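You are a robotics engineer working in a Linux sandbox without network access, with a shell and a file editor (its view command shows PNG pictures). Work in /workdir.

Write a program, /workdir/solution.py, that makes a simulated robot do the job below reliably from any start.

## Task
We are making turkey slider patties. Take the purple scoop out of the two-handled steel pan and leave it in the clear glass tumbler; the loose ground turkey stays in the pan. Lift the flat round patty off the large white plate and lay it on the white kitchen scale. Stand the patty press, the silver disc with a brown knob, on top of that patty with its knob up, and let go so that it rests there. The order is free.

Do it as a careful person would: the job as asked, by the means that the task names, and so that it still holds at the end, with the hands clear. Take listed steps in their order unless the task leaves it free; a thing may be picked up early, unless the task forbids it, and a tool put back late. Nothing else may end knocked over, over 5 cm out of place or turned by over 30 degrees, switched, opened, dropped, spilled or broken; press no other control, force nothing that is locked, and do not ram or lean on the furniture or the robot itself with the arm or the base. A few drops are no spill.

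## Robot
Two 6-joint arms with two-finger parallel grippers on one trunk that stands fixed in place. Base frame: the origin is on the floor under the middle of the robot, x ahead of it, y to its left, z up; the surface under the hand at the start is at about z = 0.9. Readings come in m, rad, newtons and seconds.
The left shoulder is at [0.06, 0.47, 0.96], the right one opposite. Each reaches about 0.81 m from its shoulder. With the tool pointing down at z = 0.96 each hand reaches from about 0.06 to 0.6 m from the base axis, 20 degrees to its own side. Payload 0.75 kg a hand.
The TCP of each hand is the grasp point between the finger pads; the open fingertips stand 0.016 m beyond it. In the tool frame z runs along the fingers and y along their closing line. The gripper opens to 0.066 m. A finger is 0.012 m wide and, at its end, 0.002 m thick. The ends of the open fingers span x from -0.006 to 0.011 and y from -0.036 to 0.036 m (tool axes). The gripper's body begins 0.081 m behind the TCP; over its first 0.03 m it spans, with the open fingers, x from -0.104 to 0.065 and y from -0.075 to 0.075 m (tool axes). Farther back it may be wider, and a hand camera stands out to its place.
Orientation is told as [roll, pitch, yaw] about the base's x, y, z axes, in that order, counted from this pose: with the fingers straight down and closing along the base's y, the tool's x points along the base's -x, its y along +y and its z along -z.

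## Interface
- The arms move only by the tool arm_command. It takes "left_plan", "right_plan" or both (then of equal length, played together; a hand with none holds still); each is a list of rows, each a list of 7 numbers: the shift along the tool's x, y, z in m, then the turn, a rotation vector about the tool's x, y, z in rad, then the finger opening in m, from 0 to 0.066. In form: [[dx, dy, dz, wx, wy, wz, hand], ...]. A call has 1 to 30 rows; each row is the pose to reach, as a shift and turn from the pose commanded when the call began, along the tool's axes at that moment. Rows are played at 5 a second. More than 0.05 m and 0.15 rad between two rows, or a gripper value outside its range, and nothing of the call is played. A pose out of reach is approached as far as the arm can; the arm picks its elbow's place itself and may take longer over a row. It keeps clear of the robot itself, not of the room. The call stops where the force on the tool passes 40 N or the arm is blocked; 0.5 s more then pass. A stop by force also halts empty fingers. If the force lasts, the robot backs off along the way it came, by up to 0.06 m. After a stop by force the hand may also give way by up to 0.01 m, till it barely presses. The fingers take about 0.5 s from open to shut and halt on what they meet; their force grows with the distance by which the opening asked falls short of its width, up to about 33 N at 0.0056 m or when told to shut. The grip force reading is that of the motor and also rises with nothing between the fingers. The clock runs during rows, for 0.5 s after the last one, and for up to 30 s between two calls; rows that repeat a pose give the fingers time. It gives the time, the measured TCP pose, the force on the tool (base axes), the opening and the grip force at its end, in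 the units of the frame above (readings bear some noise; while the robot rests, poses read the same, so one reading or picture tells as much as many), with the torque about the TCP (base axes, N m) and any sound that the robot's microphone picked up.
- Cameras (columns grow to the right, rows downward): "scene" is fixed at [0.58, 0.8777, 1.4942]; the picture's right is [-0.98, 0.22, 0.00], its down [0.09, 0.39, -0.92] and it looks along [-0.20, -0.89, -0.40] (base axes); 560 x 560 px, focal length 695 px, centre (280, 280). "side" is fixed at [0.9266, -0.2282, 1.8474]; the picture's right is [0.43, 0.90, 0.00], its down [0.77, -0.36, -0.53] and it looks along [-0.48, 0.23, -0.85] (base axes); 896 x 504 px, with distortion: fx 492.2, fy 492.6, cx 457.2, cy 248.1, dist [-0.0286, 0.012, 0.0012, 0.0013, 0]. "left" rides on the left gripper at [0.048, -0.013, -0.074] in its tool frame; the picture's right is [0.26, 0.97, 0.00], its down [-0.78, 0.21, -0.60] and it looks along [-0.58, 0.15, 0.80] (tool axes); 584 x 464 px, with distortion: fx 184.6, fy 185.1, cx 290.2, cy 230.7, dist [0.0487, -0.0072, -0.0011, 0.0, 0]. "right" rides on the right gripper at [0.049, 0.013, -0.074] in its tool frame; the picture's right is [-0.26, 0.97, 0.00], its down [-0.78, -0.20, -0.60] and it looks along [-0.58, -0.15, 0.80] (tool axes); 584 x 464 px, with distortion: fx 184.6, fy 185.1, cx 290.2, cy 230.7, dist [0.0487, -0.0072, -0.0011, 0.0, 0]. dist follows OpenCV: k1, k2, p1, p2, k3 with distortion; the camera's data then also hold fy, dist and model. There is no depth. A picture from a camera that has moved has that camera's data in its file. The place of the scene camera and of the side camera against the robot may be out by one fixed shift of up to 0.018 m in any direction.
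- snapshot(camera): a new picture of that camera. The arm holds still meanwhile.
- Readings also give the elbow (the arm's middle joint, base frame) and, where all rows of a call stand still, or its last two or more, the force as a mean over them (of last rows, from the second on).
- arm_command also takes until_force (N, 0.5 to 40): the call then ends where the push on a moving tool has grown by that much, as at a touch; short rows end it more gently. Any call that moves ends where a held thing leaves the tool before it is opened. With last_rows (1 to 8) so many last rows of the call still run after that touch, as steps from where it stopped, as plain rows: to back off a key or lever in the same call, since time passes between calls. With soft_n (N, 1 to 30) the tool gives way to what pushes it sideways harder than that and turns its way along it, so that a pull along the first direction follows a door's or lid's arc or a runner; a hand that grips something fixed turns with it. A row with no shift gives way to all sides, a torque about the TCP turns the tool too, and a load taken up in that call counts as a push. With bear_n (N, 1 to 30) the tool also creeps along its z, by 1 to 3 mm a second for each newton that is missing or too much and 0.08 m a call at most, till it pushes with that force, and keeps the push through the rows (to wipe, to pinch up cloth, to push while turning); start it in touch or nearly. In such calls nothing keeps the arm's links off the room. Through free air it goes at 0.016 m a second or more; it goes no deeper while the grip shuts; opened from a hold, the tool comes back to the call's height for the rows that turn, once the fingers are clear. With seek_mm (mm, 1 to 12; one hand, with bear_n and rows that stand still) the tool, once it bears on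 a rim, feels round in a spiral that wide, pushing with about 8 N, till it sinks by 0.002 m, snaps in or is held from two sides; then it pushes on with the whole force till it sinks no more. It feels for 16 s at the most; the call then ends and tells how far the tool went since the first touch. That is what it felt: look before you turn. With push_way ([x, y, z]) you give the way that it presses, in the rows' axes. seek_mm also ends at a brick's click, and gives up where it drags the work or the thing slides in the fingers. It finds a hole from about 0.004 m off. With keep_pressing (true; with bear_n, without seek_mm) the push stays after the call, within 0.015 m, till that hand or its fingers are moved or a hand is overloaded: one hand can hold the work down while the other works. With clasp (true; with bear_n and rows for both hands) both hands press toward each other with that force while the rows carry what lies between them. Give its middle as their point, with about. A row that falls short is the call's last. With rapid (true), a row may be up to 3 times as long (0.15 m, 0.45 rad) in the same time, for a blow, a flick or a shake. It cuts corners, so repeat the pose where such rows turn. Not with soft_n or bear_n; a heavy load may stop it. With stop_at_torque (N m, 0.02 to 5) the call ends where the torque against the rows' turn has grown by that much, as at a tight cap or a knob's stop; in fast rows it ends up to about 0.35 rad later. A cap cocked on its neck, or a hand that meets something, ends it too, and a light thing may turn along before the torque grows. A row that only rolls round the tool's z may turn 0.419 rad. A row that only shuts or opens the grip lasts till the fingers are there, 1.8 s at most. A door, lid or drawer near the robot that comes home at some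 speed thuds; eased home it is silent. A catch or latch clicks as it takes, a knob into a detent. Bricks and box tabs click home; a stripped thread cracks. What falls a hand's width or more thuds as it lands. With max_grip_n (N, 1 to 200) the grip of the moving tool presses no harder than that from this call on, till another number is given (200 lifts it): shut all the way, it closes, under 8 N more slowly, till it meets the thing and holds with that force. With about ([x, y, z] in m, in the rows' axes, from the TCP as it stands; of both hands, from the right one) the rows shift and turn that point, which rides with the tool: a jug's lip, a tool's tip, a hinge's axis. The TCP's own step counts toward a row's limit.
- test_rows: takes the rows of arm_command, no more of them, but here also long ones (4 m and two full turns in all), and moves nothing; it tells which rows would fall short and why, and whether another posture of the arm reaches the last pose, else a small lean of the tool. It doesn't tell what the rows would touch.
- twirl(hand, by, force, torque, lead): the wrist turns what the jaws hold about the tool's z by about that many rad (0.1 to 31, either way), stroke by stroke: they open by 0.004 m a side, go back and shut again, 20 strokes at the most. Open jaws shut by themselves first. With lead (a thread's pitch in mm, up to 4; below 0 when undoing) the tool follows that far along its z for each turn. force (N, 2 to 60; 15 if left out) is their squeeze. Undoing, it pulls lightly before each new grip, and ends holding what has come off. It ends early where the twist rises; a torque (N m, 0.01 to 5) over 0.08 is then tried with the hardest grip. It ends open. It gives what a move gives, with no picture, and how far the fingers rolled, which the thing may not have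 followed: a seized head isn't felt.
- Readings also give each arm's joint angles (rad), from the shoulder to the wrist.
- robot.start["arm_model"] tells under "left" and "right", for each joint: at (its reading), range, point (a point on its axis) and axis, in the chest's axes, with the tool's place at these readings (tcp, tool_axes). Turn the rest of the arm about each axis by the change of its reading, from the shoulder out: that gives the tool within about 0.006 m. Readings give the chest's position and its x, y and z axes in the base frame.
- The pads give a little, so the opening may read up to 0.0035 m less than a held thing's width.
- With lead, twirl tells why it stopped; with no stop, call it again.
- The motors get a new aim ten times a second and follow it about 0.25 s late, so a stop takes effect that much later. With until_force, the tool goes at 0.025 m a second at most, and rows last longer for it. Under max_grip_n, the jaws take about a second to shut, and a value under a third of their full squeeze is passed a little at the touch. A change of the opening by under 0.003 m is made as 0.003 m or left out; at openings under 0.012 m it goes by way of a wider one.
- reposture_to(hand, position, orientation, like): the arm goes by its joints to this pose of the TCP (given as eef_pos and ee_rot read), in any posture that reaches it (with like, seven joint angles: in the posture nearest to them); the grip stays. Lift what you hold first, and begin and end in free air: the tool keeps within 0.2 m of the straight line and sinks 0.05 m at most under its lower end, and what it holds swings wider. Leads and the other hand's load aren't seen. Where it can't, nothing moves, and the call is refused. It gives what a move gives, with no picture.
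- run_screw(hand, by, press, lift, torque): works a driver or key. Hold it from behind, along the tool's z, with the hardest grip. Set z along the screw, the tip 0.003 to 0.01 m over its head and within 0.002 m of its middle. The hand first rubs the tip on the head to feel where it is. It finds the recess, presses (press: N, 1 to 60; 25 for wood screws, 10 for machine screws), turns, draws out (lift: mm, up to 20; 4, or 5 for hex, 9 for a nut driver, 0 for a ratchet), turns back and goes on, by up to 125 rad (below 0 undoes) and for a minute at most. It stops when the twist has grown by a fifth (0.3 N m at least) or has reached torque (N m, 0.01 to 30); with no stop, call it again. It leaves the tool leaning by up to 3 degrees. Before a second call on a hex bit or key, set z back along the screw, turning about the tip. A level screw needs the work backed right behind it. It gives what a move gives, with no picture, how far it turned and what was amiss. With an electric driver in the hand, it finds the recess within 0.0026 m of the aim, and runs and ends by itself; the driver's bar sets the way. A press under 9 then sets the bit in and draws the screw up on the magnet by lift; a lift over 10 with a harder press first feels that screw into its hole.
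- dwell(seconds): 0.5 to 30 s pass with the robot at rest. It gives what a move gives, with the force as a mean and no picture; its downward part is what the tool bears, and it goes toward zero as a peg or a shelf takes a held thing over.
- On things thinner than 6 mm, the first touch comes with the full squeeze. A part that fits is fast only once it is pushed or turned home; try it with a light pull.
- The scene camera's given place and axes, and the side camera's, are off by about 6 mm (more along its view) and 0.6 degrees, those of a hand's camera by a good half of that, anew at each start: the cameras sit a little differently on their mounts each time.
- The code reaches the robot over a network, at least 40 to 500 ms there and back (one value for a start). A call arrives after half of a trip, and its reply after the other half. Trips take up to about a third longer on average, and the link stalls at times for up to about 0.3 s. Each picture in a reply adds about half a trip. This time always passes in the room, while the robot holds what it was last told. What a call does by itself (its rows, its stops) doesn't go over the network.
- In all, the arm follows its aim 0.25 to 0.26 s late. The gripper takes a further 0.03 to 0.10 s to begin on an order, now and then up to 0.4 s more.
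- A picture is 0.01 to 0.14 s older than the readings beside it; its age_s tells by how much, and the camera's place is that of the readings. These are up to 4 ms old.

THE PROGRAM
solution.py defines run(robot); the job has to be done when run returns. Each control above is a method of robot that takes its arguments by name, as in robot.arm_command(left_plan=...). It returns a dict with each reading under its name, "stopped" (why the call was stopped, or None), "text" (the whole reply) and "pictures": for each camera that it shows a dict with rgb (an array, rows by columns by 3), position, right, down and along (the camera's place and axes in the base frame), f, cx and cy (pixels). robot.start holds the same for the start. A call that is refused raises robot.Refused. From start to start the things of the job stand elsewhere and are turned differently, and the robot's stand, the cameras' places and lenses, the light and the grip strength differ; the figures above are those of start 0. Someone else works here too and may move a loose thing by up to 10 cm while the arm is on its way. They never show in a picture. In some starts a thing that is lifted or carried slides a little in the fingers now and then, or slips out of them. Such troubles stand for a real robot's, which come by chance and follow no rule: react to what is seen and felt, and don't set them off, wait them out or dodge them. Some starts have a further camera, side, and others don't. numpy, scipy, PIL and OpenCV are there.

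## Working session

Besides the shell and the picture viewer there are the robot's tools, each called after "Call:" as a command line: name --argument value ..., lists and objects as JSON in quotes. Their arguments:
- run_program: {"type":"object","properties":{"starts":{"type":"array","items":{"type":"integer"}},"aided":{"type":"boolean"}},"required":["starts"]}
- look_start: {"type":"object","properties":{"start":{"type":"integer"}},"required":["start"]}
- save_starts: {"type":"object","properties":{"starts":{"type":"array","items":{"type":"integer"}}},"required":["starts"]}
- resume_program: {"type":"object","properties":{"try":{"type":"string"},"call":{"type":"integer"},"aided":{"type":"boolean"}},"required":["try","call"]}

Start 0 reads:
time_s: 0.0
left_eef_pos: [0.3006, 0.4708, 1.1739]
left_ee_rot: [0.0, 0.005, 0.0]
left_force: [-0.4, 0.0, -0.8]
left_wrist_torque: [0.01, -0.03, -0.05]
left_finger_gap: 0.066
left_grip_force: 0.0
left_joint angles: [-0.002, -0.318, 0.0, 1.513, 0.0, 1.953, -0.003]
left_elbow: [0.0231, 0.4699, 1.264]
right_eef_pos: [0.3063, -0.1777, 1.1792]
right_ee_rot: [-0.005, 0.009, 0.002]
right_force: [0.4, 1.5, 1.9]
right_wrist_torque: [-0.02, 0.06, 0.0]
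right_finger_gap: 0.066
right_grip_force: 0.2
right_joint angles: [0.869, 0.197, 0.0, 0.902, 0.003, 2.053, 0.867]
right_elbow: [0.1352, -0.3808, 1.2429]
chest position: [0.0001, -0.0002, 0.96]
chest axes: [[1.0, 0.0, 0.0], [0.0, 1.0, 0.0], [0.0, 0.0, 1.0]]
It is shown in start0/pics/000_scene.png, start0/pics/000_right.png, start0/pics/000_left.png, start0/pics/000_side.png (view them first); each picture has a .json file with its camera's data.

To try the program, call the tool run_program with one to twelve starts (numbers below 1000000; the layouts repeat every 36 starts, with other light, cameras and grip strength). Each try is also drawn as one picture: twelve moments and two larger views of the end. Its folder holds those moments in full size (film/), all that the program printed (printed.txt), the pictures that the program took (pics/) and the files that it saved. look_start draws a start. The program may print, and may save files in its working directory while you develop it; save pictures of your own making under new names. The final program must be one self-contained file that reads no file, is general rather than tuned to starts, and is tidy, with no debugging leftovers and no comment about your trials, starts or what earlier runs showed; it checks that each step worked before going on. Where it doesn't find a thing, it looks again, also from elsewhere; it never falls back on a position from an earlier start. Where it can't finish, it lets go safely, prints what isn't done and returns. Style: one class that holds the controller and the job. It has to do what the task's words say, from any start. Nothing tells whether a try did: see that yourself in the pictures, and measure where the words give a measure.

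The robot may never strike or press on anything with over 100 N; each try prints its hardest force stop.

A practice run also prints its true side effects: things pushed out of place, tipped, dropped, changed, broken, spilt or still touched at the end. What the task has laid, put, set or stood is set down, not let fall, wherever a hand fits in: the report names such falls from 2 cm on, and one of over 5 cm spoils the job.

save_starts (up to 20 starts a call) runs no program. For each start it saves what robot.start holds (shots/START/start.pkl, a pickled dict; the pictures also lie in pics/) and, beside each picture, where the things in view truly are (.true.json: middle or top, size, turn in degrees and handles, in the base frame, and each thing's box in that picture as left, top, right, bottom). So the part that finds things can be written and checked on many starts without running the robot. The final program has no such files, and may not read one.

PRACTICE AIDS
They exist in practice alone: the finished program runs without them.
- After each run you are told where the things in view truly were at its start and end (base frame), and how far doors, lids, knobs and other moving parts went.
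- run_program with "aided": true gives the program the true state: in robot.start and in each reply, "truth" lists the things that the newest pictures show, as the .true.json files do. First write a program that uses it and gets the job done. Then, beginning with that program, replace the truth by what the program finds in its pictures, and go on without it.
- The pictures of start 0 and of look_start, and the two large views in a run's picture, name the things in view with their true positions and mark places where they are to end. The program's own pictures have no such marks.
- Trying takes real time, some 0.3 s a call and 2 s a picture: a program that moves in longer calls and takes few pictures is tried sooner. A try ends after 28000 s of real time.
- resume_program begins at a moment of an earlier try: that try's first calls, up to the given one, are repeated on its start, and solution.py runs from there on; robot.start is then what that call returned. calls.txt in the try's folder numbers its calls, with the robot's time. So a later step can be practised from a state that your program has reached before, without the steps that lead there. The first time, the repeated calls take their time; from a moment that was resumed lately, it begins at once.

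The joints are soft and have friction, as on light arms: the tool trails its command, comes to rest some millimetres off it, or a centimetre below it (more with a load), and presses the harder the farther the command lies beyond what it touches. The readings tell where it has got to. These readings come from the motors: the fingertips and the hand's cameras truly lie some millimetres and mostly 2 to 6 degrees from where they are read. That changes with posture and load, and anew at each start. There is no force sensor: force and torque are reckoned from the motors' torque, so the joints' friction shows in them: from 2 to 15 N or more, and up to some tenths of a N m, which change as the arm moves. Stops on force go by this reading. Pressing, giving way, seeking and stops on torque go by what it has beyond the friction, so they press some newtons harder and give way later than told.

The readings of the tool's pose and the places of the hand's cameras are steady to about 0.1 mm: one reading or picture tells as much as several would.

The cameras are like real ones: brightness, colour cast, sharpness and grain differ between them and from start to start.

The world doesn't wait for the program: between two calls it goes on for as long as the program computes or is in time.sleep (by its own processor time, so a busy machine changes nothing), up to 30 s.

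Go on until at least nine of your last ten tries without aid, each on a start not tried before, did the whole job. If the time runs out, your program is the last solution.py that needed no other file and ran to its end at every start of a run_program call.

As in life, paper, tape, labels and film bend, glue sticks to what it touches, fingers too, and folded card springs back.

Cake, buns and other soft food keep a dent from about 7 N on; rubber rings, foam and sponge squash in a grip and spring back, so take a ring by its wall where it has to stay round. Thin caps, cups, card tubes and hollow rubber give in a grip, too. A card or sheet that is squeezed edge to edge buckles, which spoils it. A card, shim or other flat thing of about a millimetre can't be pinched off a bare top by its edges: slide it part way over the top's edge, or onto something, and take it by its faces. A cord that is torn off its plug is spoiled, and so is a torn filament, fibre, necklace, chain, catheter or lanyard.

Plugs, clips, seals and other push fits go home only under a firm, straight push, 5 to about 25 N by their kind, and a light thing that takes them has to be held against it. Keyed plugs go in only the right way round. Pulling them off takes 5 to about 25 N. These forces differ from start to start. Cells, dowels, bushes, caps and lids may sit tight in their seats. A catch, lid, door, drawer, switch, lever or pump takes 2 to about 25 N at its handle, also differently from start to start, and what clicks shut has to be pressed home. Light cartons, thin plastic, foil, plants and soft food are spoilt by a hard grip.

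```bash
cd /workdir; ls -laR . | head -50; cat start0/pics/*.json; nproc; free -g; python3 -c "import numpy, scipy, cv2, PIL; print(numpy.__version__, scipy.__version__, cv2.__version__, PIL.__version__)"; python3 --version; pip list 2>/dev/null
```

```text
.:
total 16
drwxr-xr-x  4 agent agent 4096 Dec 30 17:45 .
drwxr-xr-x 22 root  root  4096 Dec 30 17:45 ..
drwxr-xr-x  2 agent agent 4096 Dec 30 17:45 pics
drwxr-xr-x  3 agent agent 4096 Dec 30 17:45 start0

./pics:
total 8
drwxr-xr-x 2 agent agent 4096 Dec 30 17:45 .
drwxr-xr-x 4 agent agent 4096 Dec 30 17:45 ..

./start0:
total 12
drwxr-xr-x 3 agent agent 4096 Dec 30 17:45 .
drwxr-xr-x 4 agent agent 4096 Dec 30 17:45 ..
drwxr-xr-x 2 agent agent 4096 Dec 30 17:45 pics

./start0/pics:
total 1860
drwxr-xr-x 2 agent agent   4096 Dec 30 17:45 .
drwxr-xr-x 3 agent agent   4096 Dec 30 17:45 ..
-rw-r--r-- 1 agent agent    274 Jan  1  1970 000_left.json
-rw-r--r-- 1 agent agent 321352 Jan  1  1970 000_left.png
-rw-r--r-- 1 agent agent    275 Jan  1  1970 000_right.json
-rw-r--r-- 1 agent agent 392604 Jan  1  1970 000_right.png
-rw-r--r-- 1 agent agent    194 Jan  1  1970 000_scene.json
-rw-r--r-- 1 agent agent 481422 Jan  1  1970 000_scene.png
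-rw-r--r-- 1 agent agent    275 Jan  1  1970 000_side.json
-rw-r--r-- 1 agent agent 676489 Jan  1  1970 000_side.png
{"position": [0.2526, 0.4577, 1.2475], "right": [-0.2573, 0.9663, 0.0005], "down": [0.7788, 0.2069, 0.5922], "along": [0.5722, 0.1528, -0.8058], "f": 184.6, "cx": 290.2, "cy": 230.7, "fy": 185.1, "dist": [0.0487, -0.0072, -0.0011, 0.0, 0], "model": "radial", "age_s": 0.018}{"position": [0.2565, -0.1634, 1.254], "right": [0.2535, 0.9673, -0.0089], "down": [0.7808, -0.1991, 0.5922], "along": [0.571, -0.1571, -0.8057], "f": 184.6, "cx": 290.2, "cy": 230.7, "fy": 185.1, "dist": [0.0487, -0.0072, -0.0011, 0.0, 0], "model": "radial", "age_s": 0.019}{"position": [0.58, 0.8777, 1.4942], "right": [-0.976, 0.2178, 0.0], "down": [0.0879, 0.3937, -0.915], "along": [-0.1993, -0.8931, -0.4033], "f": 695.0, "cx": 280.0, "cy": 280.0, "age_s": 0.033}{"position": [0.9266, -0.2282, 1.8474], "right": [0.4272, 0.9041, 0.0], "down": [0.7657, -0.3618, -0.5318], "along": [-0.4808, 0.2272, -0.8469], "f": 492.2, "cx": 457.2, "cy": 248.1, "fy": 492.6, "dist": [-0.0286, 0.012, 0.0012, 0.0013, 0], "model": "radial", "age_s": 0.031}2
               total        used        free      shared  buff/cache   available
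Mem:               3           0           3           0           0           3
Swap:              0           0           0
2.3.5 1.16.1 4.12.0 12.3.0
Python 3.13.15
```

View /workdir/start0/pics/000_scene.png

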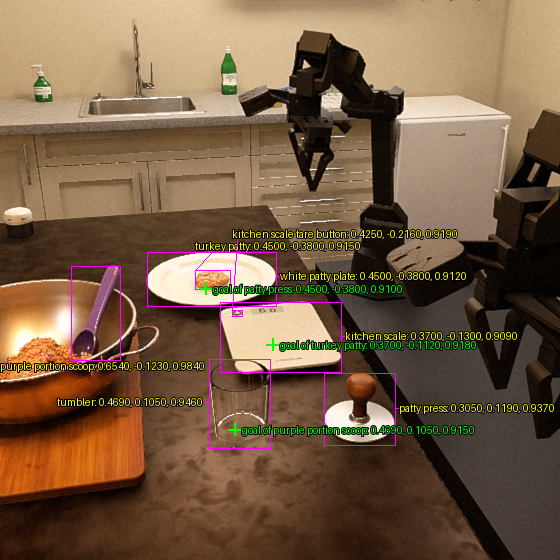

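View /workdir/start0/pics/000_side.png

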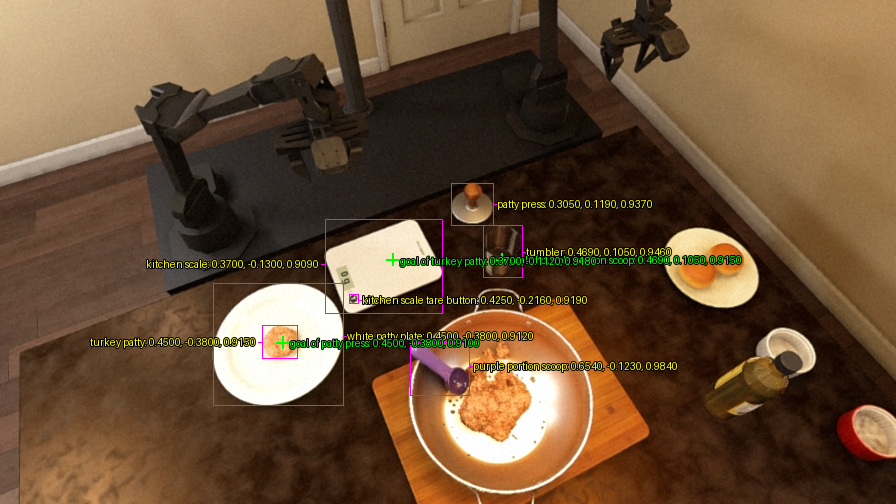

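View /workdir/start0/pics/000_right.png

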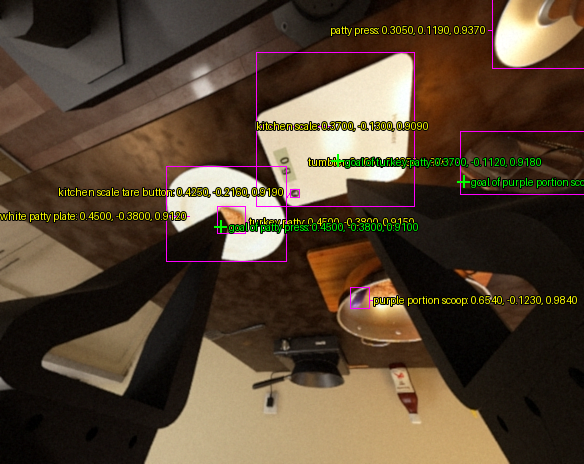

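View /workdir/start0/pics/000_left.png

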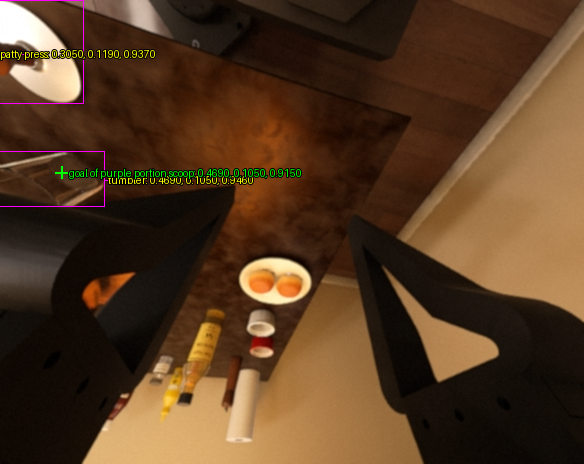

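Call:
save_starts --starts '[0,1,2,3,4,5,6,7,8,9,10,11,12,13,14,15,16,17,18,19]'

```text
shots/0: start.pkl, pics/000_scene.true.json, pics/000_right.true.json, pics/000_left.true.json, pics/000_side.true.json
shots/1: start.pkl, pics/000_scene.true.json, pics/000_right.true.json, pics/000_left.true.json, pics/000_side.true.json
shots/2: start.pkl, pics/000_scene.true.json, pics/000_right.true.json, pics/000_left.true.json, pics/000_side.true.json
shots/3: start.pkl, pics/000_scene.true.json, pics/000_right.true.json, pics/000_left.true.json, pics/000_side.true.json
shots/4: start.pkl, pics/000_scene.true.json, pics/000_right.true.json, pics/000_left.true.json, pics/000_side.true.json
shots/5: start.pkl, pics/000_scene.true.json, pics/000_right.true.json, pics/000_left.true.json, pics/000_side.true.json
shots/6: start.pkl, pics/000_scene.true.json, pics/000_right.true.json, pics/000_left.true.json, pics/000_side.true.json
shots/7: start.pkl, pics/000_scene.true.json, pics/000_right.true.json, pics/000_left.true.json, pics/000_side.true.json
shots/8: start.pkl, pics/000_scene.true.json, pics/000_right.true.json, pics/000_left.true.json, pics/000_side.true.json
shots/9: start.pkl, pics/000_scene.true.json, pics/000_right.true.json, pics/000_left.true.json, pics/000_side.true.json
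shots/10: start.pkl, pics/000_scene.true.json, pics/000_right.true.json, pics/000_left.true.json, pics/000_side.true.json
shots/11: start.pkl, pics/000_scene.true.json, pics/000_right.true.json, pics/000_left.true.json, pics/000_side.true.json
shots/12: start.pkl, pics/000_scene.true.json, pics/000_right.true.json, pics/000_left.true.json, pics/000_side.true.json
shots/13: start.pkl, pics/000_scene.true.json, pics/000_right.true.json, pics/000_left.true.json, pics/000_side.true.json
shots/14: start.pkl, pics/000_scene.true.json, pics/000_right.true.json, pics/000_left.true.json, pics/000_side.true.json
shots/15: start.pkl, pics/000_scene.true.json, pics/000_right.true.json, pics/000_left.true.json, pics/000_side.true.json
shots/16: start.pkl, pics/000_scene.true.json, pics/000_right.true.json, pics/000_left.true.json, pics/000_side.true.json
shots/17: start.pkl, pics/000_scene.true.json, pics/000_right.true.json, pics/000_left.true.json, pics/000_side.true.json
shots/18: start.pkl, pics/000_scene.true.json, pics/000_right.true.json, pics/000_left.true.json, pics/000_side.true.json
shots/19: start.pkl, pics/000_scene.true.json, pics/000_right.true.json, pics/000_left.true.json, pics/000_side.true.json
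```

```bash
cd /workdir; ls -R shots | head -40
```

```text
shots:
0
1
10
11
12
13
14
15
16
17
18
19
2
3
4
5
6
7
8
9

shots/0:
pics
start.pkl

shots/0/pics:
000_left.json
000_left.png
000_left.true.json
000_right.json
000_right.png
000_right.true.json
000_scene.json
000_scene.png
000_scene.true.json
000_side.json
000_side.png
000_side.true.json
```

```bash
cd /workdir; for c in scene side right; do cat shots/0/pics/000_$c.true.json; echo; done; python3 -c "
import pickle
d=pickle.load(open('shots/0/start.pkl','rb'))
for k,v in d.items():
    if k=='pictures':
        for c,p in v.items(): print(c,{a:(b if a!='rgb' else b.shape) for a,b in p.items()})
    else: print(k,v)
"
```

```text
{"time_s": 0.0, "things": [{"name": "purple portion scoop", "centre": [0.654, -0.123, 0.984], "size": [0.164, 0.049, 0.026], "yaw": 45.0, "tilt": 54, "foot_top_z": [0.909, 1.059], "box": [71, 266, 120, 360]}, {"name": "tumbler", "centre": [0.469, 0.105, 0.946], "size": [0.08, 0.078, 0.092], "yaw": -35.0, "tilt": 0, "foot_top_z": [0.9, 0.992], "box": [209, 359, 270, 448]}, {"name": "turkey patty", "centre": [0.45, -0.38, 0.915], "corners": [[0.482, -0.37, 0.909], [0.442, -0.346, 0.916], [0.416, -0.384, 0.916], [0.459, -0.41, 0.909]], "top_z": 0.924, "box": [195, 270, 230, 289]}, {"name": "kitchen scale pan", "top": [0.37, -0.112, 0.918], "size": [0.146, 0.14], "yaw": 0.0}, {"name": "patty press", "centre": [0.305, 0.119, 0.937], "size": [0.098, 0.098, 0.075], "yaw": -180.0, "tilt": 0, "foot_top_z": [0.9, 0.975], "box": [324, 373, 395, 445]}, {"name": "kitchen scale", "centre": [0.37, -0.13, 0.909], "size": [0.17, 0.22, 0.018], "yaw": 0.0, "tilt": 0, "foot_top_z": [0.9, 0.918], "box": [220, 302, 341, 372]}, {"name": "kitchen scale tare button", "centre": [0.425, -0.216, 0.919], "handles":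 [[0.425, -0.216, 0.921]], "moves": "slides", "axis": [0.0, 0.0, -1.0], "now": -0.0, "shut_open": [0.0, 0.002], "box": [232, 310, 242, 316]}, {"name": "white patty plate", "centre": [0.45, -0.38, 0.912], "size": [0.254, 0.254, 0.023], "yaw": -90.0, "tilt": 0, "foot_top_z": [0.9, 0.923], "box": [147, 252, 276, 306]}]}
{"time_s": 0.0, "things": [{"name": "purple portion scoop", "centre": [0.654, -0.123, 0.984], "size": [0.164, 0.049, 0.026], "yaw": 45.0, "tilt": 54, "foot_top_z": [0.909, 1.059], "box": [410, 342, 469, 395]}, {"name": "tumbler", "centre": [0.469, 0.105, 0.946], "size": [0.08, 0.078, 0.092], "yaw": -35.0, "tilt": 0, "foot_top_z": [0.9, 0.992], "box": [483, 225, 522, 277]}, {"name": "turkey patty", "centre": [0.45, -0.38, 0.915], "corners": [[0.482, -0.37, 0.909], [0.442, -0.346, 0.916], [0.416, -0.384, 0.916], [0.459, -0.41, 0.909]], "top_z": 0.924, "box": [262, 325, 297, 358]}, {"name": "kitchen scale pan", "top": [0.37, -0.112, 0.918], "size": [0.146, 0.14], "yaw": 0.0}, {"name": "patty press", "centre": [0.305, 0.119, 0.937], "size": [0.098, 0.098, 0.075], "yaw": -180.0, "tilt": 0, "foot_top_z": [0.9, 0.975], "box": [451, 183, 493, 225]}, {"name": "kitchen scale", "centre": [0.37, -0.13, 0.909], "size": [0.17, 0.22, 0.018], "yaw": 0.0, "tilt": 0, "foot_top_z": [0.9, 0.918], "box": [325, 219, 442, 313]}, {"name": "kitchen scale tare button", "centre": [0.425, -0.216, 0.919], "handles": [[0.425, -0.216, 0.921]], "moves": "slides", "axis": [0.0, 0.0, -1.0], "now": -0.0, "shut_open": [0.0, 0.002], "box": [349, 294, 358, 303]}, {"name": "white patty plate", "centre": [0.45, -0.38, 0.912], "size": [0.254, 0.254, 0.023], "yaw": -90.0, "tilt": 0, "foot_top_z": [0.9, 0.923], "box": [213, 283, 343, 405]}]}
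{"time_s": 0.0, "things": [{"name": "purple portion scoop", "centre": [0.654, -0.123, 0.984], "size": [0.164, 0.049, 0.026], "yaw": 45.0, "tilt": 54, "foot_top_z": [0.909, 1.059], "box": [350, 287, 369, 308]}, {"name": "tumbler", "centre": [0.469, 0.105, 0.946], "size": [0.08, 0.078, 0.092], "yaw": -35.0, "tilt": 0, "foot_top_z": [0.9, 0.992], "box": [460, 131, 588, 194]}, {"name": "turkey patty", "centre": [0.45, -0.38, 0.915], "corners": [[0.482, -0.37, 0.909], [0.442, -0.346, 0.916], [0.416, -0.384, 0.916], [0.459, -0.41, 0.909]], "top_z": 0.924, "box": [217, 206, 245, 233]}, {"name": "kitchen scale pan", "top": [0.37, -0.112, 0.918], "size": [0.146, 0.14], "yaw": 0.0}, {"name": "patty press", "centre": [0.305, 0.119, 0.937], "size": [0.098, 0.098, 0.075], "yaw": -180.0, "tilt": 0, "foot_top_z": [0.9, 0.975], "box": [492, -12, 595, 68]}, {"name": "kitchen scale", "centre": [0.37, -0.13, 0.909], "size": [0.17, 0.22, 0.018], "yaw": 0.0, "tilt": 0, "foot_top_z": [0.9, 0.918], "box": [256, 52, 414, 206]}, {"name": "kitchen scale tare button", "centre": [0.425, -0.216, 0.919], "handles": [[0.425, -0.216, 0.921]], "moves": "slides", "axis": [0.0, 0.0, -1.0], "now": -0.0, "shut_open": [0.0, 0.002], "box": [290, 189, 299, 197]}, {"name": "white patty plate", "centre": [0.45, -0.38, 0.912], "size": [0.254, 0.254, 0.023], "yaw": -90.0, "tilt": 0, "foot_top_z": [0.9, 0.923], "box": [166, 166, 286, 261]}]}
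stopped None
text time_s: 0.0
left_eef_pos: [0.3006, 0.4708, 1.1739]
left_ee_rot: [0.0, 0.005, 0.0]
left_force: [-0.4, 0.0, -0.8]
left_wrist_torque: [0.01, -0.03, -0.05]
left_finger_gap: 0.066
left_grip_force: 0.0
left_joint angles: [-0.002, -0.318, 0.0, 1.513, 0.0, 1.953, -0.003]
left_elbow: [0.0231, 0.4699, 1.264]
right_eef_pos: [0.3063, -0.1777, 1.1792]
right_ee_rot: [-0.005, 0.009, 0.002]
right_force: [0.4, 1.5, 1.9]
right_wrist_torque: [-0.02, 0.06, 0.0]
right_finger_gap: 0.066
right_grip_force: 0.2
right_joint angles: [0.869, 0.197, 0.0, 0.902, 0.003, 2.053, 0.867]
right_elbow: [0.1352, -0.3808, 1.2429]
chest position: [0.0001, -0.0002, 0.96]
chest axes: [[1.0, 0.0, 0.0], [0.0, 1.0, 0.0], [0.0, 0.0, 1.0]]
time_s 0.0
left_eef_pos [0.3006, 0.4708, 1.1739]
left_ee_rot [0.0, 0.005, 0.0]
left_force [-0.4, 0.0, -0.8]
left_wrist_torque [0.01, -0.03, -0.05]
left_finger_gap 0.066
left_grip_force 0.0
left_joint angles [-0.002, -0.318, 0.0, 1.513, 0.0, 1.953, -0.003]
left_elbow [0.0231, 0.4699, 1.264]
right_eef_pos [0.3063, -0.1777, 1.1792]
right_ee_rot [-0.005, 0.009, 0.002]
right_force [0.4, 1.5, 1.9]
right_wrist_torque [-0.02, 0.06, 0.0]
right_finger_gap 0.066
right_grip_force 0.2
right_joint angles [0.869, 0.197, 0.0, 0.902, 0.003, 2.053, 0.867]
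right_elbow [0.1352, -0.3808, 1.2429]
chest position [0.0001, -0.0002, 0.96]
chest axes [[1.0, 0.0, 0.0], [0.0, 1.0, 0.0], [0.0, 0.0, 1.0]]
scene {'position': array([0.58  , 0.8777, 1.4942]), 'right': array([-0.976 ,  0.2178,  0.    ]), 'down': array([ 0.0879,  0.3937, -0.915 ]), 'along': array([-0.1993, -0.8931, -0.4033]), 'f': 695.0, 'cx': 280.0, 'cy': 280.0, 'age_s': 0.033, 'rgb': (560, 560, 3)}
right {'position': array([ 0.2565, -0.1634,  1.254 ]), 'right': array([ 0.2535,  0.9673, -0.0089]), 'down': array([ 0.7808, -0.1991,  0.5922]), 'along': array([ 0.571 , -0.1571, -0.8057]), 'f': 184.6, 'cx': 290.2, 'cy': 230.7, 'fy': 185.1, 'dist': array([ 0.0487, -0.0072, -0.0011,  0.    ,  0.    ]), 'model': 'radial', 'age_s': 0.019, 'rgb': (464, 584, 3)}
left {'position': array([0.2526, 0.4577, 1.2475]), 'right': array([-2.573e-01,  9.663e-01,  5.000e-04]), 'down': array([0.7788, 0.2069, 0.5922]), 'along': array([ 0.5722,  0.1528, -0.8058]), 'f': 184.6, 'cx': 290.2, 'cy': 230.7, 'fy': 185.1, 'dist': array([ 0.0487, -0.0072, -0.0011,  0.    ,  0.    ]), 'model': 'radial', 'age_s': 0.018, 'rgb': (464, 584, 3)}
side {'position': array([ 0.9266, -0.2282,  1.8474]), 'right': array([0.4272, 0.9041, 0.    ]), 'down': array([ 0.7657, -0.3618, -0.5318]), 'along': array([-0.4808,  0.2272, -0.8469]), 'f': 492.2, 'cx': 457.2, 'cy': 248.1, 'fy': 492.6, 'dist': array([-0.0286,  0.012 ,  0.0012,  0.0013,  0.    ]), 'model': 'radial', 'age_s': 0.031, 'rgb': (504, 896, 3)}
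arm_model {'left': {'at': [-0.00244, -0.31817, 0.0, 1.51355, -0.00017, 1.95302, -0.00314], 'range': [[-3.05433, 3.05433], [-1.81514, 1.22173], [0.0, 0.0], [0.03491, 3.10669], [-3.05433, 3.05433], [-1.8326, 2.19911], [-3.05433, 3.05433]], 'point': [[0.06, 0.47, -0.048], [0.06, 0.47, 0.0], [0.06, 0.47, 0.0], [0.0227, 0.4699, 0.3036], [0.2088, 0.4704, 0.3769], [0.3018, 0.4706, 0.4136], [0.3011, 0.4706, 0.3088]], 'axis': [[0.0, 0.0, -1.0], [-0.0024, 1.0, 0.0], [0.0, 0.0, 0.0], [-0.0024, 1.0, 0.0], [-0.9303, -0.0022, -0.3667], [-0.0025, 1.0, 0.0002], [0.0068, -0.0002, 1.0]], 'slides': [False, False, False, False, False, False, False], 'tcp': [0.3005, 0.4706, 0.2138], 'tool_axes': [[-1.0, -0.0002, 0.006], [-0.0002, 1.0, 0.0002], [-0.006, 0.0002, -1.0]]}, 'right': {'at': [0.86917, 0.19635, 0.0, 0.90321, 0.00314, 2.05233, 0.8683], 'range': [[-3.05433, 3.05433], [-1.81514, 1.22173], [0.0, 0.0], [0.03491, 3.10669], [-3.05433, 3.05433], [-1.8326, 2.19911], [-3.05433, 3.05433]], 'point': [[0.06, -0.47, -0.0481], [0.06, -0.47, 0.0], [0.06, -0.47, 0.0], [0.1355, -0.3807, 0.2826], [0.2505, -0.2446, 0.3734], [0.308, -0.1765, 0.4188], [0.3071, -0.1772, 0.3141]], 'axis': [[0.0, 0.0, 1.0], [-0.7638, 0.6454, 0.0], [0.0, 0.0, 0.0], [-0.7638, 0.6454, 0.0], [0.5751, 0.6806, 0.454], [-0.7647, 0.6443, 0.0028], [-0.0088, -0.0061, -0.9999]], 'slides': [False, False, False, False, False, False, False], 'tcp': [0.3063, -0.1777, 0.2191], 'tool_axes': [[-1.0, -0.0016, 0.0081], [-0.0017, 1.0, -0.0061], [-0.008, -0.0061, -0.9999]]}}
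```

Call:
save_starts --starts '[20,21,22,23,24,25,26,27,28,29,30,31,32,33,34,35,36,37,38,39]'

```text
shots/20: start.pkl, pics/000_scene.true.json, pics/000_right.true.json, pics/000_left.true.json, pics/000_side.true.json
shots/21: start.pkl, pics/000_scene.true.json, pics/000_right.true.json, pics/000_left.true.json, pics/000_side.true.json
shots/22: start.pkl, pics/000_scene.true.json, pics/000_right.true.json, pics/000_left.true.json, pics/000_side.true.json
shots/23: start.pkl, pics/000_scene.true.json, pics/000_right.true.json, pics/000_left.true.json, pics/000_side.true.json
shots/24: start.pkl, pics/000_scene.true.json, pics/000_right.true.json, pics/000_left.true.json, pics/000_side.true.json
shots/25: start.pkl, pics/000_scene.true.json, pics/000_right.true.json, pics/000_left.true.json, pics/000_side.true.json
shots/26: start.pkl, pics/000_scene.true.json, pics/000_right.true.json, pics/000_left.true.json, pics/000_side.true.json
shots/27: start.pkl, pics/000_scene.true.json, pics/000_right.true.json, pics/000_left.true.json, pics/000_side.true.json
shots/28: start.pkl, pics/000_scene.true.json, pics/000_right.true.json, pics/000_left.true.json, pics/000_side.true.json
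shots/29: start.pkl, pics/000_scene.true.json, pics/000_right.true.json, pics/000_left.true.json, pics/000_side.true.json
shots/30: start.pkl, pics/000_scene.true.json, pics/000_right.true.json, pics/000_left.true.json, pics/000_side.true.json
shots/31: start.pkl, pics/000_scene.true.json, pics/000_right.true.json, pics/000_left.true.json, pics/000_side.true.json
shots/32: start.pkl, pics/000_scene.true.json, pics/000_right.true.json, pics/000_left.true.json, pics/000_side.true.json
shots/33: start.pkl, pics/000_scene.true.json, pics/000_right.true.json, pics/000_left.true.json, pics/000_side.true.json
shots/34: start.pkl, pics/000_scene.true.json, pics/000_right.true.json, pics/000_left.true.json, pics/000_side.true.json
shots/35: start.pkl, pics/000_scene.true.json, pics/000_right.true.json, pics/000_left.true.json, pics/000_side.true.json
shots/36: start.pkl, pics/000_scene.true.json, pics/000_right.true.json, pics/000_left.true.json, pics/000_side.true.json
shots/37: start.pkl, pics/000_scene.true.json, pics/000_right.true.json, pics/000_left.true.json, pics/000_side.true.json
shots/38: start.pkl, pics/000_scene.true.json, pics/000_right.true.json, pics/000_left.true.json, pics/000_side.true.json
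shots/39: start.pkl, pics/000_scene.true.json, pics/000_right.true.json, pics/000_left.true.json, pics/000_side.true.json
```

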